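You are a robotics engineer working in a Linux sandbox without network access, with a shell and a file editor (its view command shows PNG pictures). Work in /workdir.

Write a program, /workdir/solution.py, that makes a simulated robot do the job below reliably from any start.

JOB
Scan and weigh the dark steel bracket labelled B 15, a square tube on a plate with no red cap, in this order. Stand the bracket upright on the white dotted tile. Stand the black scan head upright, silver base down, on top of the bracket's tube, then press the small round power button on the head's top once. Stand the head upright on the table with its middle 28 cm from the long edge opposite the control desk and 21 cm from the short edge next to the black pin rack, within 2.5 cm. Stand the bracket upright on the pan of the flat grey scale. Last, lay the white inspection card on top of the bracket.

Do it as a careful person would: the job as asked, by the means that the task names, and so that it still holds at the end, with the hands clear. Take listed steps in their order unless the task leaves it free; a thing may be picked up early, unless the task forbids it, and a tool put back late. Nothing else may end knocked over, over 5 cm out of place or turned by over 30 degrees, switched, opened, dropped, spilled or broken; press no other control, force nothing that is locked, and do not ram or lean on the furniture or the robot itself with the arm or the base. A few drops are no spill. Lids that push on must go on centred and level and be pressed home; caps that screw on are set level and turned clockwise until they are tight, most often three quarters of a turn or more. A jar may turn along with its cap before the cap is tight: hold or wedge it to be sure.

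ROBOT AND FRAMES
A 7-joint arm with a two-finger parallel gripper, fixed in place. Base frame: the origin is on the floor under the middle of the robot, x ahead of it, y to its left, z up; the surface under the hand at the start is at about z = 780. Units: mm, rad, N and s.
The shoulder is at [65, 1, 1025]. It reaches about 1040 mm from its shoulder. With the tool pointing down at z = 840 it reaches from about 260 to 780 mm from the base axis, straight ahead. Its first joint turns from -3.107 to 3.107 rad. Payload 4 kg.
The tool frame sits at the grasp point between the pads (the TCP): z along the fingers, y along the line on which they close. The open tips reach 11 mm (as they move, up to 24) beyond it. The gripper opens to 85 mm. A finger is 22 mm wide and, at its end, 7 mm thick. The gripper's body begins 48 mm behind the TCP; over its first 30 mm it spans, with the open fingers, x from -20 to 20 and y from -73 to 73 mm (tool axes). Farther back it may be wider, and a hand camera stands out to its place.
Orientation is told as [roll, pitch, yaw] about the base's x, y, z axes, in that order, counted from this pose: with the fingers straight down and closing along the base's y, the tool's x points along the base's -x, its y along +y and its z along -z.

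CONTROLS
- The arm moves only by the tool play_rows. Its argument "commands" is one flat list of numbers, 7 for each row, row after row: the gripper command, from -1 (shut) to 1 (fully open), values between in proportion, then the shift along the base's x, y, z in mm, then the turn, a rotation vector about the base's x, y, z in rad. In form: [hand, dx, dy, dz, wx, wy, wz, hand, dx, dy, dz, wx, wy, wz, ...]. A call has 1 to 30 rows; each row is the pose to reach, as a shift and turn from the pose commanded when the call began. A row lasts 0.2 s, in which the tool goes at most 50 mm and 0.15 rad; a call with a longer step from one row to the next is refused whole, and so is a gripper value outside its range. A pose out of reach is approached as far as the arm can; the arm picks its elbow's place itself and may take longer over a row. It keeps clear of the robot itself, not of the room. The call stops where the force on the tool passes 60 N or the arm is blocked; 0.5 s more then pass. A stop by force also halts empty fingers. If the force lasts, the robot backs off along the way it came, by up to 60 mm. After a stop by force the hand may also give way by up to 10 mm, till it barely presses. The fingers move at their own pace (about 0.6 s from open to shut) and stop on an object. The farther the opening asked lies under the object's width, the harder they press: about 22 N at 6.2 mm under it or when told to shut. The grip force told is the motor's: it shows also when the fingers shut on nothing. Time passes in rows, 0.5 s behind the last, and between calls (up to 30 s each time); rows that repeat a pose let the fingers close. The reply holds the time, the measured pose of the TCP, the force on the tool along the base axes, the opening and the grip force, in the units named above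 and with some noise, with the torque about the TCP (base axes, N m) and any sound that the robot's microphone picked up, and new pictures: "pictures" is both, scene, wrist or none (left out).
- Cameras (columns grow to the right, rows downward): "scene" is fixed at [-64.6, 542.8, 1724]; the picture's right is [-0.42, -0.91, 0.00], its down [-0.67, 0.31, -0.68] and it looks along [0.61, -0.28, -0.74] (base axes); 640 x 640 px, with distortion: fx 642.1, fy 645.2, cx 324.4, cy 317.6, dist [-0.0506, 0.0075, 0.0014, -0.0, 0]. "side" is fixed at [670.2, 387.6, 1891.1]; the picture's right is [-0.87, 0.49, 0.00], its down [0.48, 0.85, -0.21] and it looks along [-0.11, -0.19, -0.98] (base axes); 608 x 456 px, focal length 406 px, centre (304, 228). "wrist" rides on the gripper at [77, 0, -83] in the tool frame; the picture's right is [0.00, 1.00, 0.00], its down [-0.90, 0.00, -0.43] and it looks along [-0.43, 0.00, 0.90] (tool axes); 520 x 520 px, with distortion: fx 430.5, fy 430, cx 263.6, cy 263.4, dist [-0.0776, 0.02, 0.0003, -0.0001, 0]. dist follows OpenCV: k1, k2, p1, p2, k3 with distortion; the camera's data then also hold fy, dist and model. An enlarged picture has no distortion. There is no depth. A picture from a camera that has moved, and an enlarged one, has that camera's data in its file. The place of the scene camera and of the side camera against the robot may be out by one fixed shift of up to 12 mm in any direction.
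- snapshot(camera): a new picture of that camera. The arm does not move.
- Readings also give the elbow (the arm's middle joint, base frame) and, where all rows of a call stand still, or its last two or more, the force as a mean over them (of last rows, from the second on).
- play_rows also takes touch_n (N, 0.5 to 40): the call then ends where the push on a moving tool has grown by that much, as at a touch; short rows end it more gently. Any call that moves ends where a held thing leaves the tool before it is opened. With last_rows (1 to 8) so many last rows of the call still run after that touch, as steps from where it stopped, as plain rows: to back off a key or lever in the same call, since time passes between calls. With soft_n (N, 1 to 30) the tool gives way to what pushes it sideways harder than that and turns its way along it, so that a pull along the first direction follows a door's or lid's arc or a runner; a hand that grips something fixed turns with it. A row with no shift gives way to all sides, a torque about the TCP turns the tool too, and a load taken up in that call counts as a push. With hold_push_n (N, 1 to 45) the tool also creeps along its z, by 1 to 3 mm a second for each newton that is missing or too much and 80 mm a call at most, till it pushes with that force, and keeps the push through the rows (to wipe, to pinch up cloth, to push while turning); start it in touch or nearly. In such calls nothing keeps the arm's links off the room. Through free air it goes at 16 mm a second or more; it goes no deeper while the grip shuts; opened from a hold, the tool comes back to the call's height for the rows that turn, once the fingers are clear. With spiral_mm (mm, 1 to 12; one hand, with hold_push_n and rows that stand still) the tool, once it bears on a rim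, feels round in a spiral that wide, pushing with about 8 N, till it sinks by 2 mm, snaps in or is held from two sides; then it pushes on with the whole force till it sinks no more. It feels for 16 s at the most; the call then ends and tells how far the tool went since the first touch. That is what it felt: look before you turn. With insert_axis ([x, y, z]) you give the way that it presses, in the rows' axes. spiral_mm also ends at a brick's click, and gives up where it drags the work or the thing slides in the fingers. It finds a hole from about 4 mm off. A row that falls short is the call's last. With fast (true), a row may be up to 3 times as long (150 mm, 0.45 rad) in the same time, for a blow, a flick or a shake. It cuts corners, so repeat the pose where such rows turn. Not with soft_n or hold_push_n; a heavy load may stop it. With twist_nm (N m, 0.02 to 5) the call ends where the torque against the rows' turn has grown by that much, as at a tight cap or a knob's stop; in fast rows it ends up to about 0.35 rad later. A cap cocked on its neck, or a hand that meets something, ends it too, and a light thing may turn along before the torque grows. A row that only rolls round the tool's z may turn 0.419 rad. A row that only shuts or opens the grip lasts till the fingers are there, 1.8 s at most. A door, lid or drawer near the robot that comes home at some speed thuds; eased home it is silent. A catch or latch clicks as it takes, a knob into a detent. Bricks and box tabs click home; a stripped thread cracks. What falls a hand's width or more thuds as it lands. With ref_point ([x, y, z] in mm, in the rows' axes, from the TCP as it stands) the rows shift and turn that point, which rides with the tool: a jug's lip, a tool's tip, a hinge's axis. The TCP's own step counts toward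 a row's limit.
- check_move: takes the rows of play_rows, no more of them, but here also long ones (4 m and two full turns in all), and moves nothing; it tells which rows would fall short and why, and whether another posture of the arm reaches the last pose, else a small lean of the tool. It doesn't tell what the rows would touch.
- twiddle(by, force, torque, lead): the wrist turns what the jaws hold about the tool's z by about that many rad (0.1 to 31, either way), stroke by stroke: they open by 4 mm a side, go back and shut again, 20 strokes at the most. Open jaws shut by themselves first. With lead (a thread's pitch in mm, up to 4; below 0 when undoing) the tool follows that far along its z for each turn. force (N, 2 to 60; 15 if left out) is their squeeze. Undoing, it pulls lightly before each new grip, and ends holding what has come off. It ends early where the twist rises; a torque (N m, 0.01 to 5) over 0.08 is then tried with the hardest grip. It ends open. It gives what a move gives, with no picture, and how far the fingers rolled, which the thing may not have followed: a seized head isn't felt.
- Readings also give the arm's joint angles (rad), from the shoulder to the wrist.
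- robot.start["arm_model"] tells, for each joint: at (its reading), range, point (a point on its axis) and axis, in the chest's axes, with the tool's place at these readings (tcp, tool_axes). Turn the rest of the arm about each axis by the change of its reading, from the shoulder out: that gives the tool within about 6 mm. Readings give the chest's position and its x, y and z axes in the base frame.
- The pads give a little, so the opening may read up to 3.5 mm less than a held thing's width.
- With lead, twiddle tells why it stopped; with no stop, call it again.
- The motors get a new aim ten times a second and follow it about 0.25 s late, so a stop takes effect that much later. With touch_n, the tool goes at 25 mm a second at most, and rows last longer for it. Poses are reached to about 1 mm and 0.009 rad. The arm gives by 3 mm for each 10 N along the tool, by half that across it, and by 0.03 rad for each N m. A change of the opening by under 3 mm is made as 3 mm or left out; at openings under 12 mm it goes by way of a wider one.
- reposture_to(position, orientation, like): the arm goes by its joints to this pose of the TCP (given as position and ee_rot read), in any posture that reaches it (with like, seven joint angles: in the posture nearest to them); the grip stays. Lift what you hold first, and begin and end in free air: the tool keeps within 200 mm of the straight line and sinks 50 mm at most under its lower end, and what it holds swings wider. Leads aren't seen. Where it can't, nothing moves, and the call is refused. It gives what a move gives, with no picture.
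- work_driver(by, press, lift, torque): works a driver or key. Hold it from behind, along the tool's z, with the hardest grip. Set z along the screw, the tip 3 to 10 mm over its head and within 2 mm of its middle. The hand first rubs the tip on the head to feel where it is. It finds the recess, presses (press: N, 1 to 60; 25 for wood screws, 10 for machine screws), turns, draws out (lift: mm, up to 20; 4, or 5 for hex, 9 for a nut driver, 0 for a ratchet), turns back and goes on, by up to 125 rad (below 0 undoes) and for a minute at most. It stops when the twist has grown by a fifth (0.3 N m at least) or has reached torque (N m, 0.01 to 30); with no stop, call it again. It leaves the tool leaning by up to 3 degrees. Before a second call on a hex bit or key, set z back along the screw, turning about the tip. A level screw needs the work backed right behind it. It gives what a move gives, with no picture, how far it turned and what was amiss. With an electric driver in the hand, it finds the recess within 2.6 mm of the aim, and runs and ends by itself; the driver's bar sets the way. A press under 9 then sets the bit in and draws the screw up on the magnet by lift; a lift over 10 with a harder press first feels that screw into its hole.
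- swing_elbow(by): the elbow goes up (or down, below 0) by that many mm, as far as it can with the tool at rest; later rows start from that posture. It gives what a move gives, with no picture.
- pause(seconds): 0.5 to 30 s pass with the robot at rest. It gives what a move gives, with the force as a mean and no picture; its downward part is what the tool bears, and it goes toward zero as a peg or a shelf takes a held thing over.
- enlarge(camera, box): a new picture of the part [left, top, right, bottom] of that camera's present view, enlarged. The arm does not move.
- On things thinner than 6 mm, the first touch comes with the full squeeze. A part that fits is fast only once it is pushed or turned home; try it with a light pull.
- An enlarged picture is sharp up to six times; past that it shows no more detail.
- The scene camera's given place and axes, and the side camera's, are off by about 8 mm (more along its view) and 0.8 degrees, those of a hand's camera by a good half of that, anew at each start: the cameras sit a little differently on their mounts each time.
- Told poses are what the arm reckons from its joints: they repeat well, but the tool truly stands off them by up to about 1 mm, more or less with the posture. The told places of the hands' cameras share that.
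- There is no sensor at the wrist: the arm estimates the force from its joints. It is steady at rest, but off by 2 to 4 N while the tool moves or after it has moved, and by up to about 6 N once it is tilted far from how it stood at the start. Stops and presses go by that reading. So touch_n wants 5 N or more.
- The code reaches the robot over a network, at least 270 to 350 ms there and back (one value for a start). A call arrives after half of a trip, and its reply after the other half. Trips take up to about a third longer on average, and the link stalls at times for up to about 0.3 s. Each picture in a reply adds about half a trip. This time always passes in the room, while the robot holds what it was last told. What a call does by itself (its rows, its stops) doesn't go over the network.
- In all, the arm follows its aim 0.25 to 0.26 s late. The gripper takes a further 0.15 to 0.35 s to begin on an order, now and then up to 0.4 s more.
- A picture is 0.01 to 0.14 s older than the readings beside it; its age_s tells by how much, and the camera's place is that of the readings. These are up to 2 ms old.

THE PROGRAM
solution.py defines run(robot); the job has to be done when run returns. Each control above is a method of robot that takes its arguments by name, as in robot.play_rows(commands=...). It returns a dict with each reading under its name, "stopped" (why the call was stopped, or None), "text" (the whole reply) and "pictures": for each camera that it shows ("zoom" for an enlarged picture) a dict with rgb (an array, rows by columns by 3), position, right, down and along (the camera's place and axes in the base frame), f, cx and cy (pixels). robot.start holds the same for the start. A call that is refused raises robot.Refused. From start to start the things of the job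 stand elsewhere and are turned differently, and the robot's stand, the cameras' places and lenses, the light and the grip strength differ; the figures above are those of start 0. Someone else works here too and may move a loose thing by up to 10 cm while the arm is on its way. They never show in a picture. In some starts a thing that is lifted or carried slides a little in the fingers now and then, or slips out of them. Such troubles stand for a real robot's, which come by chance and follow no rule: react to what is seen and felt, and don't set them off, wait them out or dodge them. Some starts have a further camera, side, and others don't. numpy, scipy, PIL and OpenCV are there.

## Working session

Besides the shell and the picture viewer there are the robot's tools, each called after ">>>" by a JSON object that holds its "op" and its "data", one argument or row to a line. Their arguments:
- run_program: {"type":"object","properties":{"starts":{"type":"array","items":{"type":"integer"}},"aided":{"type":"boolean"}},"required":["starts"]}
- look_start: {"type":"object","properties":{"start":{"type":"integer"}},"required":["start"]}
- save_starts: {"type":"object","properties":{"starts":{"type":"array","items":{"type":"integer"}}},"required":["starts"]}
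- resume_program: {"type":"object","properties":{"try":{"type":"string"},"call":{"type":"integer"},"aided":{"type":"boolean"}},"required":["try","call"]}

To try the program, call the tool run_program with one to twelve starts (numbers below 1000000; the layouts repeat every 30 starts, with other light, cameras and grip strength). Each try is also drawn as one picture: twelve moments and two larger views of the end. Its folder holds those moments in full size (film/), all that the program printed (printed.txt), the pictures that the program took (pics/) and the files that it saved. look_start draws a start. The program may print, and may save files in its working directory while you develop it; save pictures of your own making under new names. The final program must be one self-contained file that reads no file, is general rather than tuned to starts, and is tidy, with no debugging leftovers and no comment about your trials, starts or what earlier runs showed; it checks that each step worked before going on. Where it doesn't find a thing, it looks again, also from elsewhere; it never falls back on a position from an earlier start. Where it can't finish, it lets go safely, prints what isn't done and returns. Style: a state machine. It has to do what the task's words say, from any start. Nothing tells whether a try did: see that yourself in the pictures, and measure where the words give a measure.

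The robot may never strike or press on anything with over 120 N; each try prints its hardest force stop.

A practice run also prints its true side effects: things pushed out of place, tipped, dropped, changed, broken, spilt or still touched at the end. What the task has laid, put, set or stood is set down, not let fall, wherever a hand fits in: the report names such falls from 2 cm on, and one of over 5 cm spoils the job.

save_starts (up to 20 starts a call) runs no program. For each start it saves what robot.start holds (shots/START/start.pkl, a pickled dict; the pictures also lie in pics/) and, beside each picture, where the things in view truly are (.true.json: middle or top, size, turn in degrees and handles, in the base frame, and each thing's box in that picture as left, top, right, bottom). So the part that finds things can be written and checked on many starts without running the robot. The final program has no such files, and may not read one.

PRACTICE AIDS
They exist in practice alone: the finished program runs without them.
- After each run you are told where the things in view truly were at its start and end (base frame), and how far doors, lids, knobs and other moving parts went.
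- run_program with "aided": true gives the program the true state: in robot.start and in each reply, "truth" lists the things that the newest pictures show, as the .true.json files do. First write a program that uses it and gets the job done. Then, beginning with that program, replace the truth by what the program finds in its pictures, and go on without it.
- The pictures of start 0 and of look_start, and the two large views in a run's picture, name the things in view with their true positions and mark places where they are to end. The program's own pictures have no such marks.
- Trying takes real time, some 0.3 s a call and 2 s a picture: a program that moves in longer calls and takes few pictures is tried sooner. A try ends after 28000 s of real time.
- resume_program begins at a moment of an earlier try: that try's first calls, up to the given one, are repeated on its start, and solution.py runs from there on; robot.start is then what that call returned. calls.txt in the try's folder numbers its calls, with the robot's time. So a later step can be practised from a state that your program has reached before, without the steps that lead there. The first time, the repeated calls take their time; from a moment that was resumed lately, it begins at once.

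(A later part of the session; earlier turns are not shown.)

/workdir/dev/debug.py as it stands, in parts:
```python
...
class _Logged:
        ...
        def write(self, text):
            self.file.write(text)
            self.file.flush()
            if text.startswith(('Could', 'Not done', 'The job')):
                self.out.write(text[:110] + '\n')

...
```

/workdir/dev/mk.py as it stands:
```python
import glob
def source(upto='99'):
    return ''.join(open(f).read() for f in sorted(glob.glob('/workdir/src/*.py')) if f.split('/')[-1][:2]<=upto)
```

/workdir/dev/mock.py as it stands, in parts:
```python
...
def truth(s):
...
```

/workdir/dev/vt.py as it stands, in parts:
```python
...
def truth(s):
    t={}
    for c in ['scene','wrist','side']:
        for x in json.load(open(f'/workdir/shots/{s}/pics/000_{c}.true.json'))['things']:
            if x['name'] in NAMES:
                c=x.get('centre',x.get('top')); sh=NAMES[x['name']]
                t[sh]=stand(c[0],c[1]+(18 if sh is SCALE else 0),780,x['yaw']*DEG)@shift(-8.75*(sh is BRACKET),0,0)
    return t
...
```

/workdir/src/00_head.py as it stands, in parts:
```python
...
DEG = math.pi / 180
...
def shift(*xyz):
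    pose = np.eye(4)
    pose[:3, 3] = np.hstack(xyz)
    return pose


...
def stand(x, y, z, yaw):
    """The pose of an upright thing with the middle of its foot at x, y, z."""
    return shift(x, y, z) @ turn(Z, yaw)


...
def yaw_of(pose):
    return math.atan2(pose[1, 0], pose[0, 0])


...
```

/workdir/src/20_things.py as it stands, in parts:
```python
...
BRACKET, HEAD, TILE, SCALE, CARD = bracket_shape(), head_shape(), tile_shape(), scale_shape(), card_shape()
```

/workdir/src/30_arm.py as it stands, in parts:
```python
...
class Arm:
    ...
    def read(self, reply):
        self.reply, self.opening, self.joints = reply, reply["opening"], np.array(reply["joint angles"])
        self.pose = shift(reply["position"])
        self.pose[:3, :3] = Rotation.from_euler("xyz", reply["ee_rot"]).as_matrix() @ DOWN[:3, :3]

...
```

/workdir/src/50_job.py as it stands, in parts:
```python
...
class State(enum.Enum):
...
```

```bash
cd /workdir; cat src/50_job.py
```

```text
# --------------------------------------------------------------------------------- the job

TIP = 23.0                              # from the TCP to the fingertips, when nearly shut
SPINS = np.radians(np.arange(-150, 151, 30))
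BOWS = (0, -70, 70, -150, 150, -250, 250)
CARD_INSET = 16.0                       # the card's middle stays this far within the table's edge

# pose: the tool in the thing's frame.  skew: how far off square the fingers come in, for reach.
Grip = collections.namedtuple("Grip", "cost pose width skew")


def skewed(pose, angle):
    return pose @ shift(0, 0, -5) @ turn(X, angle) @ shift(0, 0, 5)


def fingertips(yaw, lean):
    """The tool with the lowest edge of its fingertips at the origin."""
    return pointing(yaw, lean) @ shift(-11 * np.sign(lean), 0, -TIP)


def head_grips(*skews):
    """The head is taken over its middle from the button's end, which keeps clear of its lever."""
    return [Grip((lean - 35) / 20 + abs(skew) / 2, shift(0, 0, 122 + abs(skew) / 3) @ pointing(0, lean * DEG),
                 74.0, skew * DEG) for lean in (35, 45) for skew in skews]


BRACKET_GRIPS = [Grip(abs(lean) / 40, shift(TUBE - 22 * Z) @ pointing(quarter * math.pi / 2, lean * DEG), 57.5, 0.0)
                 for quarter in range(4) for lean in (0, -15, 15, -30, 30, -42, 42)]
HEAD_GRIPS, FAR_HEAD_GRIPS = head_grips(0), head_grips(0, -3, 3, -6, 6, -9, 9, -12, 12, -15, 15)


class State(enum.Enum):
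    CALIBRATE = "calibrate the hand's camera"
    SURVEY = "find the things"
    MEASURE_TABLE = "measure the table's edges"
    BRACKET_TO_TILE = "stand the bracket on the tile"
    HEAD_INTO_REACH = "bring the scan head within reach"
    HEAD_TO_BRACKET = "stand the scan head on the bracket"
    PRESS_BUTTON = "press the power button"
    HEAD_TO_TABLE = "stand the scan head on its spot on the table"
    BRACKET_TO_SCALE = "stand the bracket on the scale"
    CARD_TO_EDGE = "slide the card over the table's edge"
    CARD_TO_BRACKET = "lay the card on the bracket"
    FINAL_CHECK = "check the result"
    DONE = "done"


class Job:
    """The state machine.  Each state's method does its step, checks it and names the next state."""

    TRIES = 6
    AFTER_TROUBLE = {State.HEAD_INTO_REACH: State.HEAD_TO_BRACKET, State.CARD_TO_BRACKET: State.CARD_TO_EDGE}

    def __init__(self, robot):
        self.arm, self.workplace = Arm(robot), Workplace()
        self.pilot = Pilot(self.arm, Kinematics(robot.start))
        self.eyes = Eyes(self.arm, self.pilot, self.workplace)
        self.where = self.workplace.where
        self.lamps_before, self.clicked, self.press_force = None, False, 9

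    def run(self, state=State.CALIBRATE):
        visits = collections.Counter()
        while state is not State.DONE:
            visits[state] += 1
            if visits[state] > self.TRIES:
                print("Not done:", "; ".join(step.value for step in list(State)[list(State).index(state):-1]))
                return
            try:
                state = getattr(self, state.name.lower())()
            except (Trouble, self.arm.robot.Refused) as trouble:
                print(f"Could not {state.value}: {trouble}.")
                self.back_off()
                state = self.AFTER_TROUBLE.get(state, state)
        print("The job is done.")

    # States

    def calibrate(self):
        self.eyes.find(TILE)
        self.eyes.calibrate()
        return State.SURVEY

    def survey(self):
        for shape in (HEAD, BRACKET, SCALE, CARD):
            if shape not in self.where:
                self.eyes.find(shape)
        return State.MEASURE_TABLE

    def measure_table(self):
        self.eyes.measure_table()
        return State.BRACKET_TO_TILE

    def bracket_to_tile(self):
        if not self.workplace.stands_on(BRACKET, TILE):
            self.eyes.find(TILE)
        self.stand_on(BRACKET, BRACKET_GRIPS, apply(self.where[TILE], TILE.size[2] * Z), within=10)
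        return State.HEAD_TO_BRACKET

    def head_into_reach(self):
        def ways():
            head = self.where[HEAD]
            goals = [(spin, shift(-nearer, aside, 0) @ head @ turn(Z, spin))
                     for nearer in (30, 70, 110) for aside in (-70, 0, 70) for spin in SPINS[3:-3]]
            crowding = self.workplace.crowding(HEAD, np.array([goal for _, goal in goals]))
            return [(3 * crowded, goal, spin, 0) for (spin, goal), crowded in zip(goals, crowding) if crowded < 0.7]

        self.transfer(HEAD, FAR_HEAD_GRIPS, ways)
        return State.HEAD_TO_BRACKET

    def head_to_bracket(self):
        if not self.workplace.stands_on(HEAD, BRACKET):
            self.eyes.find(BRACKET)
        if not self.workplace.stands_on(BRACKET, TILE):
            return State.BRACKET_TO_TILE
        try:
            self.stand_on(HEAD, HEAD_GRIPS, apply(self.where[BRACKET], TUBE), within=8, seat=SEAT)
        except OutOfReach:
            return State.HEAD_INTO_REACH
        return State.PRESS_BUTTON

    def press_button(self):
        def path_for(option):
            press = self.where[HEAD] @ shift(BUTTON) @ fingertips(*option)
            return [standoff(press, Eyes.FAR - 40), standoff(press, Eyes.NEAR), raised(press, 10), press]

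        options = [(abs(yaw) / 60, (yaw * DEG, 15 * DEG)) for yaw in (0, -25, 25, 50)]
        far, near, ready, press = path_for(self.approach(HEAD, lambda: options, path_for))
        if self.lamps_before is None:
            self.lamps_before = self.eyes.lamps_lit()
        elif self.clicked or self.eyes.lamps_lit() != self.lamps_before:
            return State.HEAD_TO_TABLE
        if not self.workplace.stands_on(HEAD, BRACKET):
            return State.HEAD_TO_BRACKET
        self.arm.set_opening(SHUT)
        self.arm.move(ready, speed=80)
        self.arm.feel(raised(press, -7), self.press_force, speed=4)
        self.clicked = "click" in self.arm.reply["text"]
        self.press_force = min(self.press_force + 3, 15)
        self.arm.move(ready, near, speed=80)
        self.arm.set_opening(OPEN)
        switched = self.eyes.lamps_lit() != self.lamps_before
        self.arm.move(far)
        if not (switched or self.clicked):
            raise Trouble("the button did not click and the lamps are as before")
        return State.HEAD_TO_TABLE

    def head_to_table(self):
        self.stand_on(HEAD, HEAD_GRIPS, self.head_spot(), within=6)
        return State.FINAL_CHECK if self.workplace.stands_on(CARD, BRACKET) else State.BRACKET_TO_SCALE

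    def bracket_to_scale(self):
        self.eyes.find(SCALE)
        self.stand_on(BRACKET, BRACKET_GRIPS, apply(self.where[SCALE], PAN), within=10)
        return State.CARD_TO_EDGE

    def card_to_edge(self):
        self.eyes.find(CARD)
        if self.workplace.stands_on(CARD, BRACKET):
            return State.FINAL_CHECK
        goal = self.card_goal()
        for _ in range(9):
            if (self.card_overhangs() and apart(self.where[CARD], goal) < 40
                    and abs(wrap(yaw_of(self.where[CARD]) - yaw_of(goal), math.pi)) < 12 * DEG):
                return State.CARD_TO_BRACKET
            self.slide_card(goal)
        raise Trouble("the card does not follow the fingers")

    def card_to_bracket(self):
        def path_for(option):
            return self.card_path(self.where[CARD], *option)

        self.eyes.find(BRACKET)
        if not self.workplace.stands_on(BRACKET, SCALE):
            return State.BRACKET_TO_SCALE
        option = self.approach(CARD, lambda: self.card_options(self.where[CARD]), path_for)
        if not self.card_overhangs():
            raise Trouble("the card does not stand out over the table's edge")
        self.arm.set_opening(30)
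        _, _, ready, pinch, *route, lay, clear, away = path_for(option)
        self.arm.move(ready, speed=80)
        if self.arm.feel(pinch, 8, speed=20):
            raise Trouble("the fingers met something")
        with self.holding(CARD, 2.5, 1.5, pinch, route):
            self.arm.move(route[0], speed=50)
            self.arm.move(*route[1:], speed=110)
            self.arm.move(lay, speed=30)
        self.arm.set_opening(22)
        self.arm.move(clear, speed=50)
        self.arm.move(away)
        self.arm.set_opening(OPEN)
        return State.FINAL_CHECK

    def final_check(self):
        self.eyes.find(CARD)
        if not self.workplace.stands_on(CARD, BRACKET):
            return State.CARD_TO_EDGE
        self.eyes.find(HEAD)
        if np.linalg.norm(place_of(self.where[HEAD]) - self.head_spot()) > 10:
            return State.HEAD_TO_TABLE
        return State.DONE

    # Moves that several states share

    def head_spot(self):
        return apply(self.workplace.table, [*HEAD_SPOT, 0])

    def back_off(self):
        with contextlib.suppress(Trouble, self.arm.robot.Refused):
            self.arm.set_opening(min(self.arm.opening + 22, OPEN))
            clear = backed(self.arm.pose, 60)
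            self.arm.move(clear, standoff(raised(clear, 120), 0), speed=80)
            self.arm.set_opening(OPEN)

    def approach(self, shape, options, path_for):
        """Goes to the second pose of the best option's path, looking at the thing on the way."""
        for _ in range(4):
            expected = self.where[shape]
            option = self.pilot.begin(options(), path_for, self.workplace.obstacles(),
                                      self.workplace.obstacles(shape))
            if not self.eyes.sight(shape, expected):
                self.eyes.find(shape)
            elif not differs(expected, self.where[shape]):
                far, near = path_for(option)[:2]
                self.arm.move(near)
                if self.eyes.sight(shape, expected) and not differs(expected, self.where[shape]):
                    return option
                self.arm.move(far)
        raise Trouble(f"the {shape.name} is not where it was seen")

    def stand_on(self, shape, grips, spot, within, seat=np.zeros(3)):
        """Stands a thing with its `seat` on the spot, and checks that it is within that distance."""
        def ways():
            return [(abs(spin) / 3 + abs(bow) / 200, stand(*spot, yaw_of(self.where[shape]) + spin) @ shift(-seat),
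                     spin, bow) for spin in SPINS for bow in BOWS]

        self.transfer(shape, grips, ways)
        if np.linalg.norm(apply(self.where[shape], seat) - spot) > within:
            raise Trouble(f"the {shape.name} stands off its place")

    def transfer(self, shape, grips, ways):
        """Takes a thing, sets it down by one of the (cost, goal, spin, bow) ways and looks at it."""
        def route_for(*way):
            return self.workplace.carry_route(shape, self.where[shape], *way)

        def options():
            rated = [(cost + route_for(*way)[:, 2, 3].mean() / 15, way) for cost, *way in ways()]
            return [(grip.cost + cost, (grip, *way)) for grip in grips for cost, way in rated]

        def path_for(option):
            grip, goal, spin, bow = option
            take, put = skewed(self.where[shape] @ grip.pose, grip.skew), goal @ grip.pose
            route = [skewed(pose @ grip.pose, grip.skew * max(1 - index / 18, 0))
                     for index, pose in enumerate(route_for(goal, spin, bow))]
            return [standoff(take, Eyes.FAR), standoff(take, Eyes.NEAR), standoff(take, 50, 722), take,
                    *route, put, backed(put, 55), standoff(put, Eyes.FAR - 40)]

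        option = self.approach(shape, options, path_for)
        grip = option[0]
        _, _, ready, take, *route, put, clear, away = path_for(option)
        self.arm.move(ready, speed=100)
        self.eyes.confirm(shape)
        if self.arm.feel(take, 10, speed=20):
            raise Trouble("the fingers met something")
        with self.holding(shape, grip.width, 4.5 + 35 * abs(grip.skew), take, route):
            self.arm.move(route[0], speed=40)
            self.arm.move(*route[1:], speed=110)
            if not self.arm.feel(raised(put, -8), 8):
                raise Trouble("there is nothing to set it on")
        self.arm.set_opening(OPEN)
        self.arm.move(clear, speed=60)
        self.arm.move(away)
        if not self.eyes.sight(shape, self.where[shape]):
            self.eyes.find(shape)

    @contextlib.contextmanager
    def holding(self, shape, width, within, take, route):
        """Grips a thing and keeps track of it.  In case of trouble it is put back where it was."""
        def held():
            return abs(self.arm.opening - width) < within

        self.arm.set_opening(SHUT)
        if not held():
            raise Trouble(f"the {shape.name} is not between the fingers")
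        in_hand = np.linalg.inv(take) @ self.where[shape]
        try:
            yield
        except Trouble:
            self.arm.set_opening(SHUT)
            if held():
                reached = int(np.argmin([apart(pose, self.arm.pose) for pose in route]))
                self.arm.glide(*route[reached::-1], speed=80)
                self.arm.feel(raised(take, -8), 8)
            raise
        finally:
            pose = self.arm.pose @ in_hand
            self.where[shape] = stand(*place_of(pose)[:2], self.workplace.levels_near(shape, pose, 0)[0], yaw_of(pose))

    # The card

    def card_overhangs(self):
        return abs(apply(np.linalg.inv(self.workplace.table), place_of(self.where[CARD]))[0] - CARD_INSET) < 4.5

    def card_path(self, card, heading, side, spin, bow):
        """Pinches the card's overhang from `heading`, and lays it on the tube turned by `spin`."""
        start = stand(*place_of(card), yaw_of(self.workplace.table) + heading)
        grip = shift(-44 - TIP, 0, 2) @ turn(Y, math.pi / 2) @ turn(Z, side * math.pi / 2)
        goal = shift(apply(self.where[BRACKET], TUBE))
        route = self.workplace.carry_route(CARD, start @ shift(44, 0, 0), goal, spin, bow)
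        route[:, 2, 3] = np.maximum(route[:, 2, 3], self.workplace.level + 105)
        dip = turn(Y, 5 * DEG)
        lay = stand(*place_of(goal) + 3 * Z, yaw_of(route[-1])) @ dip @ grip
        return [start @ turn(Y, 55 * DEG) @ backed(grip, 200), start @ turn(Y, 35 * DEG) @ backed(grip, 90),
                start @ backed(grip, 45), start @ grip, *route @ dip @ grip, lay,
                shift(-60 * route[-1][:3, 0]) @ lay, shift(-60 * route[-1][:3, 0] + 180 * Z) @ lay]

    def card_options(self, card, headings=range(-45, 46, 15), spins=SPINS[2:-2], bows=BOWS[:5]):
        axis = wrap(yaw_of(card) - yaw_of(self.workplace.table), math.pi)
        return [(abs(heading * DEG - axis) + abs(spin) / 4 + abs(bow) / 200, (heading * DEG, side, spin, bow))
                for heading in headings if abs(heading * DEG - axis) < 33 * DEG
                for side in (-1, 1) for spin in spins for bow in bows]

    def slide_routes(self, goal):
        """(cost, bow, poses) for sliding the card to the goal, with its inner end toward +x."""
        spin = wrap(yaw_of(goal) - yaw_of(self.where[CARD]), math.pi)
        start = stand(*place_of(self.where[CARD]), yaw_of(goal) - spin)
        routes = []
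        for bow in BOWS[:5] if apart(start, goal) > 100 else [0]:
            poses = curve(start, goal, spin, bow)
            crowding = np.sum(self.workplace.crowding(CARD, poses) ** 2)
            routes.append((abs(bow) / 150 + abs(spin) / 3 + crowding, bow, poses))
        return sorted(routes, key=lambda route: route[0])

    def card_goal(self):
        """A pose at the table's edge that the card can be slid to, and taken from."""
        table = self.workplace.table
        along = apply(np.linalg.inv(table), place_of(self.where[CARD]))[1]
        options = []
        for aside, heading in itertools.product(range(-160, 401, 80), (-45, -15, 15, 30, 45)):
            goal = table @ stand(CARD_INSET, along + aside, 0, 0.55 * heading * DEG)
            cost = abs(aside) / 200 + self.slide_routes(goal)[0][0]
            options += [(cost + more, (goal, *option))
                        for more, option in self.card_options(goal, [heading], SPINS[3:-3:2], [0])]
        room = self.workplace.obstacles(CARD)
        plans = self.pilot.rank(options, lambda option: self.card_path(*option), room, room)
        if not plans:
            raise OutOfReach("the arm can't take the card anywhere along the edge")
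        return plans[0].option[0]

    def slide_card(self, goal):
        """One stroke of the fingertips, which slides the card toward the goal."""
        def path_for(option):
            poses = self.slide_routes(goal)[0][2]
            length = np.linalg.norm(np.diff(place_of(poses), axis=0), axis=1).sum()
            poses = poses[np.linspace(0, 21 if length < 190 else 21 * 140 / length, 8).astype(int)]
            stroke = poses @ shift(24, 0, CARD.size[2]) @ fingertips(*option)
            return [standoff(stroke[0], Eyes.FAR - 40), standoff(stroke[0], Eyes.NEAR), raised(stroke[0], 10),
                    *stroke, raised(stroke[-1], 20), standoff(stroke[-1], Eyes.FAR - 40)]

        options = [(abs(lean) / 15, (yaw * DEG, lean * DEG)) for yaw in range(0, 360, 30)
                   for lean in (0, -10, 10, -20, 20, -30, 30, -40, 40, -50)]
        option = self.approach(CARD, lambda: options, path_for)
        self.arm.set_opening(34)
        _, _, ready, *stroke, clear, away = path_for(option)
        self.arm.move(ready, speed=100)
        if not self.arm.feel(raised(stroke[0], -8), 6):
            raise Trouble("the fingers did not reach the card")
        self.arm.play([self.arm.pose] * 3, hold_push_n=12)
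        sunk = self.arm.pose[2, 3] - stroke[0][2, 3]
        self.arm.glide(*[raised(pose, sunk) for pose in stroke[1:]], speed=45, hold_push_n=12)
        self.where[CARD] = stroke[-1] @ np.linalg.inv(shift(24, 0, CARD.size[2]) @ fingertips(*option))
        self.arm.glide(raised(self.arm.pose, 20), speed=50)
        self.arm.set_opening(OPEN)
        self.arm.move(away)
        if not self.eyes.sight(CARD, self.where[CARD]):
            self.eyes.find(CARD)


def run(robot):
    Job(robot).run()
```

```bash
cd /workdir; cat dev/mock.py; echo ------; cat dev/debug.py; echo -----; cat dev/log.py; cat dev/build.sh; cat dev/data.py; cat dev/ev.py
```

```text
"""Kinematic stand-in for the robot: checks the planner on all layouts."""
import sys,pickle,json,time; sys.path.insert(0,'/workdir/dev')
from mk import source
exec(source('59'))
np.set_printoptions(precision=1,suppress=True,linewidth=200)
NAMES={'welded bracket':BRACKET,'black scan head':HEAD,'calibration tile':TILE,'parts scale pan':SCALE,'index card':CARD}
def truth(s):
    t={}
    for c in ['scene','wrist','side']:
        for x in json.load(open(f'/workdir/shots/{s}/pics/000_{c}.true.json'))['things']:
            if x['name'] in NAMES:
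                c=x.get('centre',x.get('top')); sh=NAMES[x['name']]
                t[sh]=stand(c[0],c[1]+(18 if sh is SCALE else 0),780,x['yaw']*DEG)
            if x['name']=='welding table top': tab=shift(x['top'][0]-445,x['top'][1]-670,780)
    return t,tab
class Robot:
    class Refused(Exception): pass
    def __init__(s,n):
        s.start=pickle.load(open(f'/workdir/shots/{n}/start.pkl','rb')); s.k=Kinematics(s.start); s.q=np.array(s.start['joint angles']); s.op=85; s.n=0; s.jumps=0
    def reply(s,stopped=None):
        T=s.k.forward(s.q)[0]
        return {'position':place_of(T),'ee_rot':Rotation.from_matrix(T[:3,:3]@DOWN[:3,:3]).as_euler('xyz'),'opening':s.op,'joint angles':s.q,'stopped':stopped,'text':''}
    def play_rows(s,commands,**kw):
        rows=np.reshape(commands,(-1,7)); T=s.k.forward(s.q)[0]; s.n+=1
        d=np.diff(np.r_[np.zeros((1,7)),rows],axis=0)
        assert len(rows)<=30 and np.linalg.norm(d[:,1:4],axis=1).max()<=50 and np.linalg.norm(d[:,4:],axis=1).max()<=0.15
        P=np.array([shift(place_of(T)+r[1:4])@turn(r[4:])@shift(-place_of(T))@T for r in rows])
        Q=s.k.track(s.q[None],P[None])[0]; s.q=Q[-1]
        m=np.minimum(Q-s.k.low,s.k.high-Q).min(0)
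        if m.min()<0.05: s.log+=f' LIMIT{m.argmin()+1}({m.min():.2f})'
        s.op=(rows[-1,0]+1)*42.5
        t=s.reply('touch' if kw.get('touch_n',99)<=9 and abs(rows[-1,3])>3*np.hypot(*rows[-1,1:3]) else None)
        if t['stopped']: s.q=s.k.track(s.q[None],raised(P[-1],8)[None,None])[0,0]; t=s.reply('touch')
        return t
    def reposture_to(s,position,orientation,like):
        s.q=np.array(like); s.jumps+=1; s.log+=' J'; return s.reply()
def one(n):
    r=Robot(n); r.log=''; t,tab=truth(n); t0=time.time()
    job=Job(r); job.where.update(t); job.workplace.table=tab
    job.eyes.sight=lambda *a,**k: True
    job.check_hold=lambda *a,**k: None
    job.eyes.lamps_lit=lambda it=iter([1,0]): next(it)
    rank=job.pilot.rank
    def ranked(o,*a):
        p=rank(o,*a); r.log+=f' {p[0].cost-min(c for c,_ in o):.1f}' if p else ' NONE'
        if p and isinstance(p[0].option,tuple) and isinstance(p[0].option[0],Grip) and p[0].option[0].skew: r.log+=f'(skew {p[0].option[0].skew/DEG:.0f})'
        return p
    job.pilot.rank=ranked
    global print
    print=lambda *a,**k: None
    for st in list(State)[3:-2]:
        r.log+=f' |{st.name[0]}{st.name.split("_")[-1][0]}'
        try: getattr(job,st.name.lower())()
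        except Trouble as e:
            r.log+=' FAIL '+str(e)
            if st is State.HEAD_TO_BRACKET: job.where[HEAD]=shift(apply(job.where[BRACKET],TUBE))@turn(Z,bearing(job.where[BRACKET])+math.pi/2)
    return f'{n:2d} {time.time()-t0:3.0f}s {r.n}'+r.log
if __name__=='__main__':
    from multiprocessing import Pool
    with Pool(2) as P:
        for o in P.imap(one,range(int(sys.argv[1]),int(sys.argv[2]))): sys.stdout.write(o+'\n'); sys.stdout.flush()
------


# ---- development logging (not part of the final program)
import time as _time
np.set_printoptions(precision=1, suppress=True, linewidth=200)
_NAMES = {'welded bracket': BRACKET, 'black scan head': HEAD, 'calibration tile': TILE, 'parts scale pan': SCALE, 'index card': CARD}
_KNOWN = ('time_s', 'position', 'ee_rot', 'wrist_force', 'ft_torque', 'opening', 'finger_force', 'joint angles', 'elbow',
          'chest position', 'chest axes', "joints allow a turn about the tool's z of")


class _Logged:
    def __init__(self, robot):
        self.robot, self.start, self.Refused, self.n, self.truth, self.told = robot, robot.start, robot.Refused, 0, {}, {}
        self.shots, self.state, self.last = [], '', {k: robot.start[k] for k in ('position', 'ee_rot', 'opening')}

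    def __getattr__(self, name):
        def call(**kw):
            try:
                r = getattr(self.robot, name)(**kw)
            except self.Refused as e:
                print('   . REFUSED', name, str(e)[:200])
                raise
            self.n += 1
            note = ''
            for t in r.get('truth', []):
                if t['name'] in _NAMES:
                    sh = _NAMES[t['name']]
                    c = t.get('centre', t.get('top'))
                    z = t['foot_top_z'][0] if 'foot_top_z' in t else 780
                    self.truth[sh] = stand(c[0], c[1] + (18 if sh is SCALE else 0), z, t['yaw'] * DEG) @ shift(-8.75 * (sh is BRACKET), 0, 0)
                    now = (*c, t['yaw'], t.get('tilt', 0))
                    if sh in self.told and np.abs(np.subtract(now, self.told[sh])).max() > 1.5:
                        note += f' [{sh.name} {now}]'
                    self.told[sh] = now
                elif t['name'] == 'welding table top':
                    self.corner = np.array(t['top']) - [445, 670, 0]
                elif t.get('now') and t['name'] not in ('near clamp arm', 'air supply valve'):
                    note += f" [{t['name']} {t['now']}]"
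            if name in ('snapshot', 'enlarge'):
                print(f'   . {self.n} {name} {kw}{note}')
                for cam, pic in r['pictures'].items():
                    self.shots.append((cam, list(pic['position']), pic['age_s'] if 'age_s' in pic else 0, self.state, self.last,
                                       {t['name']: t for t in r.get('truth', []) if t['name'] in _NAMES}))
                with open('shots.pkl', 'wb') as f:
                    __import__('pickle').dump(self.shots, f)
                return r
            self.last = {k: r[k] for k in ('position', 'ee_rot', 'opening')}
            extra = [l[:70] for l in r['text'].split('\n') if l.split(':')[0] not in _KNOWN and not l.startswith('mean force')]
            opts = {k: v for k, v in kw.items() if k not in ('commands', 'position', 'orientation', 'like')}
            print(f"   . {self.n} {r['time_s']:.0f}s {name[:4]} {len(kw.get('commands', [])) // 7} {opts or ''} p{r['position']} F{r['wrist_force']} T{r['ft_torque']} op {r['opening']} {r['finger_force']}",
                  'q', ' '.join(f'{a:.1f}' for a in r['joint angles']), extra or '', note)
            return r
        return call


def _error(robot, shape, pose):
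    if shape not in robot.truth:
        return ''
    t = robot.truth[shape]
    d = place_of(pose) - place_of(t)
    return f"err {d} {wrap(yaw_of(pose) - yaw_of(t), math.pi if shape is CARD else 2 * math.pi) / DEG:.1f}"


_search, _run = search, run


def run(robot):
    global search
    robot = _Logged(robot)

    def search(shape, view, *a, **k):
        pose, merit = _search(shape, view, *a, **k)
        if pose is not None:
            print(f'  SEE {shape.name} {merit:.2f} {place_of(pose)} {yaw_of(pose) / DEG:.0f}', _error(robot, shape, pose))
        return pose, merit

    sight = Eyes.sight

    def sighted(self, shape, guess):
        seen = sight(self, shape, guess)
        print(f'  SIGHT {shape.name}', f'{place_of(self.workplace.where[shape])} {_error(robot, shape, self.workplace.where[shape])}' if seen else 'MISSED')
        return seen
    Eyes.sight = sighted

    def wrap_state(name):
        method = getattr(Job, name)

        def logged(self):
            print(f'STATE {name} cpu {_time.process_time():.0f}')
            robot.state = name
            result = method(self)
            if name == 'calibrate':
                m = self.eyes.mount
                print('  MOUNT', m[:3, 3], Rotation.from_matrix(m[:3, :3]).as_rotvec() / DEG, 'level', self.workplace.level, _error(robot, TILE, self.where[TILE]))
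                np.save('mount.npy', m)
            if name == 'measure_table':
                print('  TABLE', place_of(self.workplace.table), yaw_of(self.workplace.table) / DEG, getattr(robot, 'corner', ''))
            return result
        setattr(Job, name, logged)

    for state in State:
        if hasattr(Job, state.name.lower()):
            wrap_state(state.name.lower())
    rank = Pilot.rank

    def ranked(self, options, *a):
        t0 = _time.process_time()
        plans = rank(self, options, *a)
        if plans:
            o = plans[0].option
            o = [(round(x.cost, 1), x.width, round(x.skew / DEG)) if isinstance(x, Grip) else np.round(place_of(x) if np.ndim(x) == 2 else x, 2).tolist() for x in (o if isinstance(o, tuple) else [o])]
            print(f'  PLAN {plans[0].cost - min(c for c, _ in options):.1f} {o} {plans[0].posture} cpu {_time.process_time() - t0:.1f}')
        return plans
    Pilot.rank = ranked
    import sys

    class Tee:
        def __init__(self):
            self.file, self.out = open('log.txt', 'w'), sys.stdout

        def write(self, text):
            self.file.write(text)
            self.file.flush()
            if text.startswith(('Could', 'Not done', 'The job')):
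                self.out.write(text[:110] + '\n')

        def flush(self):
            pass
    with contextlib.redirect_stdout(Tee()):
        _run(robot)
-----
"""python3 dev/log.py RUN[:START],... [state-regex] [q] : short log.  Without a state only the notable lines."""
import sys,glob,re
files=[]
for run in sys.argv[1].split(','):
    n,_,s=run.partition(':')
    files+=sorted(glob.glob(f'/workdir/runs/{int(n):03d}_start{s or "*"}/log.txt'))
for f in files:
    print('==',f.split('/')[-2]); st=''; see=[]; conf=[]; holding=False
    for l in open(f):
        l=l.rstrip()
        if l.startswith('STATE'): st=l.split()[1]
        if len(sys.argv)>2:
            if re.search(sys.argv[2],st) and not re.fullmatch(r"   \. \d+ snapshot \{'camera': '\w+'\}",l):
                l=re.sub(r' T\[[^]]*\]','',l); l=re.sub(r'stopped in row \d+: the force on the tool changed[^"]*?\'','touch',l)
                l=re.sub(r' q( -?\d\.\d){7}','',l) if len(sys.argv)<4 else l
                print(l[:220].replace('   . ',' ').replace('  ',' '))
        elif l.startswith('  SEE'): see.append(re.search(r' (\d\.\d\d) ',l)[1])
        elif l.startswith('  SIGHT'):
            m=re.search(r'err \[(.*?)\] (\S+)$',l); e=[float(x) for x in m[1].split()]+[float(m[2])] if m else [0]
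            if 'MISSED' in l or (max(map(abs,e))>3.5 and st!='calibrate') or (see and max(map(float,see[-3:]))<0.52): print(st,l[:100],see[-3:])
            see=[]
        elif l.startswith('confirm'): conf.append(l.split()[-3][0]+l.split()[-2]+'/'+l.split()[-1])
        elif l.startswith('   .'):
            op=re.search(r' op (\S+) ',l); op=float(op[1]) if op else 85
            moved=re.search(r'\[(bracket|scan head|tile|scale|card) \(.*',l)
            odd=moved and ((op>80 and st!='card_to_edge') or re.search(r'\[(tile|scale) ',l) or any(float(t)>(7 if n=='card' else 3) for n,t in re.findall(r'\[([a-z ]+) \([^)]*, (\S+)\)\]',l)))
            if odd or re.search(r'REFUSED|left the tool|heard|fell|out of reach|passed|blocked',l) and not (st=='card_to_edge' and 'left the tool' in l) and not (st=='press_button' and 'click' in l):
                print(st,re.sub(r' T\[[^]]*\]| q( -?\d\.\d){7}','',l)[:230].replace('   . ',' '))
        elif l.startswith('  MOUNT'): print(re.sub(r'(\.\d)\d+',r'\1',l),end='')
        elif not l.startswith(('STATE','  PLAN')): print(re.sub(r'(\.\d\d)\d+',r'\1',l)[:200])
    print('  confirm',' '.join(conf))
#!/bin/sh
cd /workdir
if [ "$1" = final ]; then cat src/*.py > solution.py; else cat src/*.py dev/debug.py $1 > solution.py; fi
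python3 -m py_compile solution.py && wc -l solution.py
"""Loads the pictures of runs with their truth."""
import sys,glob,pickle,json,time; sys.path.insert(0,'/workdir/dev')
from mk import source
exec(source('40'))
np.set_printoptions(precision=2,suppress=True,linewidth=200)
cv2.setNumThreads(1)
NAMES={'welded bracket':BRACKET,'black scan head':HEAD,'calibration tile':TILE,'parts scale pan':SCALE,'index card':CARD}
def pic(f):
    d=json.load(open(f[:-4]+'.json')); d['rgb']=cv2.imread(f)[:,:,::-1].copy(); return d
def tpose(t):
    sh=NAMES[t['name']]; c=t.get('centre',t.get('top'))
    return stand(c[0],c[1]+(18 if sh is SCALE else 0),t['foot_top_z'][0] if 'foot_top_z' in t else 780,t['yaw']*DEG)@shift(-8.75*(sh is BRACKET),0,0)
def shots(folder):
    """(file, camera, state, last, truth poses, raw truth)"""
    if not folder.startswith('/'): folder=glob.glob(f'/workdir/runs/{int(folder.split(":")[0]):03d}_start{folder.split(":")[1]}')[0]
    S=pickle.load(open(folder+'/shots.pkl','rb'))
    files=[f for f in sorted(glob.glob(folder+'/pics/*.png')) if not f.split('/')[-1].startswith('000_') and f[-9:]!='_zoom.png' and __import__('os').path.exists(f[:-4]+'.json')]
    out=[]; i=0
    for s in S:
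        for j in range(i,len(files)):
            d=json.load(open(files[j][:-4]+'.json'))
            if files[j].endswith(s[0]+'.png') and np.allclose(d['position'],s[1],atol=0.06):
                out.append((files[j],s[0],s[3],s[4],{NAMES[k]:tpose(t) for k,t in s[5].items()},s[5])); i=j+1; break
    return out
def wview(shot,mount=np.eye(4)):
    view=View(pic(shot[0]),mount); last=shot[3]
    if shot[1]=='wrist':
        pose=shift(last['position']); pose[:3,:3]=Rotation.from_euler('xyz',last['ee_rot']).as_matrix()@DOWN[:3,:3]
        half=last['opening']/2
        for side in (-1,1):
            view.cover(apply(pose,[(x,side*y,z) for x in (-14,14) for y,z in ((half-3,24),(half+11,24),(half-12,-45),(75,-45))]))
    return view
def draw(im,shape,pose,view,col=(0,0,255),k=1):
    p,n,t,w=shape.edges(pose,view)
    for (u,v) in view.project(apply(pose,p)): cv2.circle(im,(int((u+.5)*k),int((v+.5)*k)),1,col,-1)
"""python3 dev/ev.py shape runs... : finds the shape in all fitting wrist pictures of the runs."""
exec(open('/workdir/dev/data.py').read())
from multiprocessing import Pool
def cases(name,runs):
    out=[]
    for run in runs:
        for folder in sorted(glob.glob(f'/workdir/runs/{int(run):03d}_start*')):
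            try: mount=np.load(folder+'/mount.npy')
            except Exception: continue
            seen=[]
            for s in shots(folder):
                for sh,T in s[4].items():
                    if s[1]!='wrist' or sh.name.split()[-1]!=name or s[2]=='calibrate' or s[3]['opening']<80: continue
                    t=[t for t in s[5].values() if NAMES[t['name']] is sh][0]
                    if t.get('tilt',0)>1 or any(o is not sh and apart(P,T)<70 and P[2,3]>T[2,3] for o,P in s[4].items()): continue
                    d=json.load(open(s[0][:-4]+'.json')); ray=place_of(T)+[0,0,sh.size[2]/2]-d['position']
                    key=np.r_[d['position'],place_of(T)]
                    if np.linalg.norm(ray)>480 or unit(ray)@d['along']<0.9 or any(np.abs(key-k).max()<8 for k in seen): continue
                    seen.append(key); out.append((s[0],s[3],mount,name,T,np.linalg.norm(place_of(T)+[0,0,sh.size[2]*0.65]-s[3]['position'])))
    return out
def one(c):
    f,last,mount,name,T,d=c; sh=[s for s in NAMES.values() if s.name.split()[-1]==name][0]
    v=wview((f,'wrist','',last),mount); t0=time.process_time(); m=place_of(T)[:2]+np.random.RandomState(1).uniform(-4,4,2)
    p,sc=search(sh,v,T[2,3],m-130,m+130); t0=time.process_time()-t0
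    other=search(sh,v,T[2,3]+(16 if T[2,3]<790 else -16),m-130,m+130)[1] if name=='bracket' else 0
    if p is None: return f,d,0,99,99,other,t0
    return f,d,sc,apart(p,T),wrap(yaw_of(p)-yaw_of(T),math.pi if sh is CARD else 2*math.pi)/DEG,other,t0
if __name__=='__main__':
    with Pool(2) as P: R=P.map(one,cases(sys.argv[1],sys.argv[2:]))
    for lo,hi in ((0,30),(30,90),(90,170),(170,600)):
        r=np.array([x[1:] for x in R if lo<=x[1]<hi])
        if len(r): print(f'd {lo}-{hi}: n {len(r)} score',np.percentile(r[:,1],[0,10,50,100]),'err',np.percentile(r[:,2],[50,90,100]),'yaw',np.percentile(np.abs(r[:,3]),[50,90,100]),'level margin',np.percentile(r[:,1]-r[:,4],[0,10,50]),'t %.2f'%r[:,5].mean())
    for x in sorted([x for x in R if x[1]>=30 and (x[3]>3.5 or abs(x[4])>3 or x[2]<0.55 or x[2]<x[5])],key=lambda x:x[2])[:12]: print(x[0][14:],'d %.0f sc %.2f err %.1f yaw %.1f other %.2f'%x[1:6])
```

```bash
cd /workdir; export OMP_NUM_THREADS=1 OPENBLAS_NUM_THREADS=1
python3 - <<'E'
import re
s=open('dev/mock.py').read()
s=s.replace("t[sh]=stand(c[0],c[1]+(18 if sh is SCALE else 0),780,x['yaw']*DEG)","t[sh]=stand(c[0],c[1]+(18 if sh is SCALE else 0),780,x['yaw']*DEG)@shift(-8.75*(sh is BRACKET),0,0)")
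s=s.replace("    job.check_hold=lambda *a,**k: None\n","""    job.eyes.confirm=lambda *a,**k: None
    hold=job.holding
    job.holding=lambda shape,width,within,take,route: hold(shape,width,1000,take,route)
""")
old=s[s.index("    for st in list(State)[3:-2]:"):s.index("    return f'{n:2d}")]
new='''    st=State.BRACKET_TO_TILE
    for _ in range(14):
        if st is State.DONE: break
        r.log+=f' |{st.name[0]}{st.name.split("_")[-1][0]}'
        try: st=getattr(job,st.name.lower())()
        except Trouble as e:
            r.log+=' FAIL '+str(e); break
'''
s=s.replace(old,new)
open('dev/mock.py','w').write(s)
E
time python3 dev/mock.py 0 30 2>&1 | cut -c1-330
```

```text
 0   7s 104 |BT 1.4 J 0.4 |HB 0.5 1.6 J |PB 0.7 |HT 0.2 |BS 0.0 0.4 |CE 0.0 1.6 1.3 0.7 0.7 |CB 0.0 1.1 |FC 0.0 0.5
 1  10s 128 |BT 0.2 0.3 |HB 0.4 NONE |HR 8.5(skew 15) J |HB 0.4 0.3 |PB 1.4 |HT 1.0 |BS 0.0 0.0 |CE 0.0 4.7 1.3 0.0 0.0 0.9 |CB 0.0 2.8 J |FC 0.0 0.6
 2   8s 105 |BT 0.3 0.9 |HB 0.5 4.9 J |PB 1.5 |HT 2.0 |BS 0.0 0.0 |CE 0.0 4.3 0.0 0.0 0.0 |CB 0.0 3.3 J |FC 0.0 0.5
 3   9s 121 |BT 1.0 0.9 |HB 0.8 NONE |HR 4.2(skew 6) J |HB 0.1 0.4 |PB 0.5 |HT 0.7 |BS 0.0 0.4 |CE 0.0 2.2 0.0 0.2 1.3 |CB 0.0 0.6 |FC 0.0 0.5
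 4   8s 93 |BT 0.5 0.7 |HB 0.6 5.3 J |PB 0.9 |HT 0.5 |BS 0.0 0.4 |CE 0.0 4.0 1.3 1.3 |CB 0.0 3.4 J |FC 0.0 0.4
 5   8s 116 |BT 0.1 1.6 |HB 0.0 1.9 J |PB 1.7 |HT 2.2 |BS 0.1 0.4 |CE 0.5 3.2 0.0 0.0 0.0 0.7 |CB 0.0 1.5 |FC 0.0 0.5
 6   6s 105 |BT 0.0 0.0 |HB 0.0 2.0 J |PB 0.9 |HT 1.2 |BS 0.0 0.0 |CE 0.0 1.5 1.3 0.7 0.8 |CB 0.0 0.7 |FC 0.0 0.5
 7   7s 104 |BT 0.3 0.0 |HB 0.5 1.5 J |PB 0.8 |HT 0.7 |BS 0.0 0.4 |CE 0.0 2.4 0.7 0.0 0.0 |CB 0.0 1.9 |FC 0.0 0.4
 8   9s 112 |BT 0.0 0.0 |HB 0.0 NONE |HR 2.5(skew 3) J |HB 0.0 0.0 |PB 0.0 |HT 0.0 |BS 0.0 0.4 |CE 0.0 3.4 0.0 0.0 |CB 0.0 2.0 |FC 0.0 0.5
 9   6s 98 |BT 0.2 0.0 |HB 0.5 1.8 J |PB 0.4 |HT 1.1 |BS 0.2 0.3 |CE 0.0 1.6 1.3 0.7 |CB 0.0 1.0 |FC 0.0 0.5
10   6s 107 |BT 0.0 0.5 |HB 0.0 2.1 J |PB 2.4 |HT 3.0 |BS 0.2 0.4 |CE 0.1 2.1 0.0 0.2 0.7 |CB 0.2 1.1 |FC 0.1 0.5
11   6s 59 |BT 0.0 0.4 |HB 0.0 2.3 J |PB 0.6 |HT 0.6 |BS 0.0 0.6 |CE 0.0 NONE FAIL the arm can't take the card anywhere along the edge
12   8s 95 |BT 0.2 0.0 |HB 0.4 1.0 J |PB 0.5 |HT 0.2 |BS 0.0 0.8 |CE 0.0 1.6 2.0 1.3 |CB 0.0 0.8 |FC 0.0 0.5
13   6s 107 |BT 0.0 0.0 |HB 0.2 1.3 J |PB 0.4 |HT 1.0 |BS 0.0 0.4 |CE 0.2 2.3 0.0 0.0 0.0 |CB 0.0 0.7 |FC 0.0 0.5
14   7s 99 |BT 0.0 0.4 |HB 0.0 1.0 |PB 0.5 |HT 0.3 |BS 0.0 0.0 |CE 0.0 3.0 0.0 0.0 |CB 0.0 2.4 |FC 0.0 0.6
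15   9s 107 |BT 0.0 0.0 |HB 0.4 0.5 |PB 0.4 |HT 0.2 |BS 0.0 0.0 |CE 0.0 2.8 2.0 1.3 0.7 |CB 0.0 2.5 J |FC 0.0 0.5
16  10s 108 |BT 0.5 0.2 |HB 0.5 0.3 |PB 1.6 |HT 1.5 |BS 0.1 0.4 |CE 0.0 3.9 0.7 0.7 1.3 |CB 0.0 2.7 J |FC 0.0 0.4
17   8s 106 |BT 0.0 0.2 |HB 0.0 1.4 J |PB 0.5 |HT 0.5 |BS 0.3 0.0 |CE 0.0 5.1 0.0 0.7 0.8 |CB 0.5 3.9 J |FC 0.7 0.4
18  11s 106 |BT 1.4 0.1 |HB 0.5 1.2 J |PB 0.4 |HT 0.4 |BS 0.0 0.4 |CE 0.0 3.3 2.0 1.3 1.3 |CB 0.0 2.4 J |FC 0.0 0.5
19  10s 110 |BT 0.4 0.4 |HB 0.0 1.3 |PB 1.0 |HT 2.2 J |BS 0.0 0.4 |CE 0.0 1.7 1.3 1.3 1.3 |CB 0.0 0.6 |FC 0.0 0.5
20  11s 112 |BT 0.0 0.0 |HB 0.0 NONE |HR 3.0(skew 6) |HB 0.1 0.4 |PB 0.5 |HT 0.2 |BS 0.0 0.0 |CE 0.0 2.5 1.3 1.3 |CB 0.0 2.1 J |FC 0.0 0.6
21   9s 103 |BT 0.7 1.1 |HB 0.7 3.5 J |PB 0.6 |HT 1.1 |BS 0.1 0.0 |CE 0.0 4.3 0.0 0.0 0.7 |CB 0.0 2.7 |FC 0.0 0.4
22   9s 96 |BT 0.2 0.0 |HB 0.4 1.7 J |PB 0.5 |HT 0.3 |BS 0.0 0.4 |CE 0.0 1.6 0.7 0.7 |CB 0.0 0.9 |FC 0.0 0.5
23  11s 106 |BT 0.0 0.2 |HB 0.1 1.3 J |PB 0.2 |HT 0.5 |BS 0.0 0.4 |CE 0.0 2.3 2.0 1.3 0.0 |CB 0.0 2.2 |FC 0.0 0.5
24  11s 117 |BT 0.0 0.0 |HB 0.0 1.7 J |PB 0.7 |HT 0.9 |BS 0.0 0.4 |CE 0.4 3.7 1.3 0.0 0.0 0.0 |CB 0.0 2.8 |FC 0.0 0.4
25  10s 113 |BT 0.2 0.2 |HB 0.4 1.2 |PB 0.2 |HT 0.2 |BS 0.0 0.4 |CE 0.0 1.4 2.0 0.8 0.2 |CB 0.0 1.0 |FC 0.0 0.5
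26  12s 97 |BT 0.0 0.0 |HB 0.0 0.4 |PB 0.0 |HT 0.2 |BS 0.0 0.8 |CE 0.0 3.8 0.0 0.0 |CB 0.0 3.4 J |FC 0.0 0.5
27   9s 110 |BT 0.2 0.0 |HB 0.4 NONE |HR 7.8(skew 15) |HB 0.4 0.1 |PB 0.4 |HT 0.2 |BS 0.0 0.0 |CE 0.0 1.2 1.3 0.7 |CB 0.0 1.2 |FC 0.0 0.6
28  12s 120 |BT 0.0 0.0 |HB 0.4 NONE |HR 2.5(skew 3) J |HB 0.4 0.0 |PB 0.2 |HT 0.0 |BS 0.0 0.8 |CE 0.1 0.9 2.0 1.3 0.7 |CB 0.0 0.6 |FC 0.0 0.5
29   8s 94 |BT 0.4 0.9 |HB 0.0 2.5 J |PB 0.2 |HT 0.3 |BS 0.4 0.0 |CE 0.0 3.4 0.0 0.7 |CB 0.5 3.3 J |FC 0.9 0.5
real	2m13.872s
user	4m20.878s
sys	0m0.699s
```

```bash
cd /workdir; export OMP_NUM_THREADS=1 OPENBLAS_NUM_THREADS=1
cat > dev/t9.py <<'E'
exec(open('/workdir/dev/mock.py').read().split("if __name__")[0])
for n in range(30):
    t,tab=truth(n)
    print(n,'tab',tab[:2,3],' '.join(f"{s.name.split()[-1]} {t[s][0,3]:.0f},{t[s][1,3]:.0f},{yaw_of(t[s])/DEG:.0f}" for s in (TILE,BRACKET,HEAD,SCALE,CARD)))
E
python3 dev/t9.py
```

```text
0 tab [ 220. -280.] tile 392,429,-178 bracket 350,53,-12 head 656,34,-90 scale 700,374,180 card 591,601,147
1 tab [ 220. -480.] tile 576,48,-163 bracket 351,66,-143 head 788,-83,-90 scale 700,260,180 card 664,489,32
2 tab [ 220. -330.] tile 521,180,94 bracket 309,47,114 head 716,-22,-90 scale 700,204,180 card 562,502,144
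3 tab [ 270. -280.] tile 371,249,146 bracket 381,97,-62 head 783,103,-90 scale 711,330,180 card 535,412,99
4 tab [ 170. -280.] tile 507,312,33 bracket 290,143,13 head 725,114,-90 scale 696,330,180 card 465,688,146
5 tab [ 220. -280.] tile 266,182,-100 bracket 511,-96,111 head 583,101,-90 scale 648,330,180 card 478,289,-13
6 tab [ 270. -230.] tile 342,301,-33 bracket 410,61,-135 head 579,78,-90 scale 634,380,180 card 604,552,-180
7 tab [ 220. -230.] tile 508,288,63 bracket 420,75,-40 head 666,82,-90 scale 700,309,180 card 562,515,49
8 tab [ 270. -280.] tile 504,488,-21 bracket 548,-43,19 head 747,-5,-90 scale 750,397,180 card 576,308,-24
9 tab [ 220. -280.] tile 439,423,105 bracket 357,-172,-166 head 662,10,-90 scale 700,248,180 card 543,603,113
10 tab [ 220. -330.] tile 291,159,84 bracket 368,-89,108 head 656,68,-90 scale 627,280,180 card 494,475,-140
11 tab [ 220. -230.] tile 332,254,-159 bracket 319,103,35 head 606,88,-90 scale 700,467,180 card 479,646,-140
12 tab [ 220. -230.] tile 457,321,-46 bracket 298,405,16 head 718,88,-90 scale 700,502,180 card 477,758,-29
13 tab [ 270. -280.] tile 510,113,68 bracket 356,201,170 head 734,-8,-90 scale 750,268,180 card 537,340,24
14 tab [ 270. -330.] tile 383,247,179 bracket 327,-77,-85 head 685,-7,-90 scale 652,280,-180 card 527,505,69
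15 tab [ 270. -230.] tile 382,366,-47 bracket 356,195,-81 head 754,163,-90 scale 633,380,180 card 611,594,-159
16 tab [ 220. -230.] tile 391,413,153 bracket 317,156,-44 head 683,108,-90 scale 669,380,180 card 540,579,-65
17 tab [ 170. -330.] tile 378,245,-93 bracket 369,37,-107 head 679,5,-90 scale 546,280,-180 card 451,500,99
18 tab [ 220. -280.] tile 336,303,-41 bracket 436,49,-159 head 758,155,-90 scale 700,376,180 card 621,603,8
19 tab [ 220. -280.] tile 270,284,56 bracket 345,35,-2 head 611,180,-90 scale 700,396,180 card 544,598,137
20 tab [ 270. -330.] tile 508,439,-115 bracket 496,132,19 head 773,-10,-90 scale 698,280,180 card 566,563,8
21 tab [ 170. -280.] tile 439,190,108 bracket 428,-91,-63 head 586,5,-90 scale 650,242,180 card 457,472,-158
22 tab [ 220. -280.] tile 474,317,-125 bracket 427,-22,-26 head 640,188,-90 scale 700,427,180 card 518,528,44
23 tab [ 270. -230.] tile 551,358,-32 bracket 367,14,114 head 753,98,-90 scale 750,346,180 card 654,587,8
24 tab [ 170. -280.] tile 390,173,123 bracket 421,-73,2 head 643,62,-90 scale 697,330,180 card 555,276,87
25 tab [ 270. -280.] tile 341,413,-43 bracket 351,63,-105 head 648,94,-90 scale 718,330,-180 card 657,563,-27
26 tab [ 270. -230.] tile 505,537,110 bracket 475,84,35 head 762,145,-90 scale 750,468,180 card 507,360,177
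27 tab [ 270. -330.] tile 543,189,-178 bracket 602,-129,25 head 818,42,-90 scale 696,280,180 card 560,633,-53
28 tab [ 270. -280.] tile 383,366,35 bracket 469,115,165 head 753,15,-90 scale 797,330,180 card 652,606,29
29 tab [ 170. -280.] tile 263,337,14 bracket 297,-38,119 head 612,39,-90 scale 534,330,180 card 440,568,-175
```

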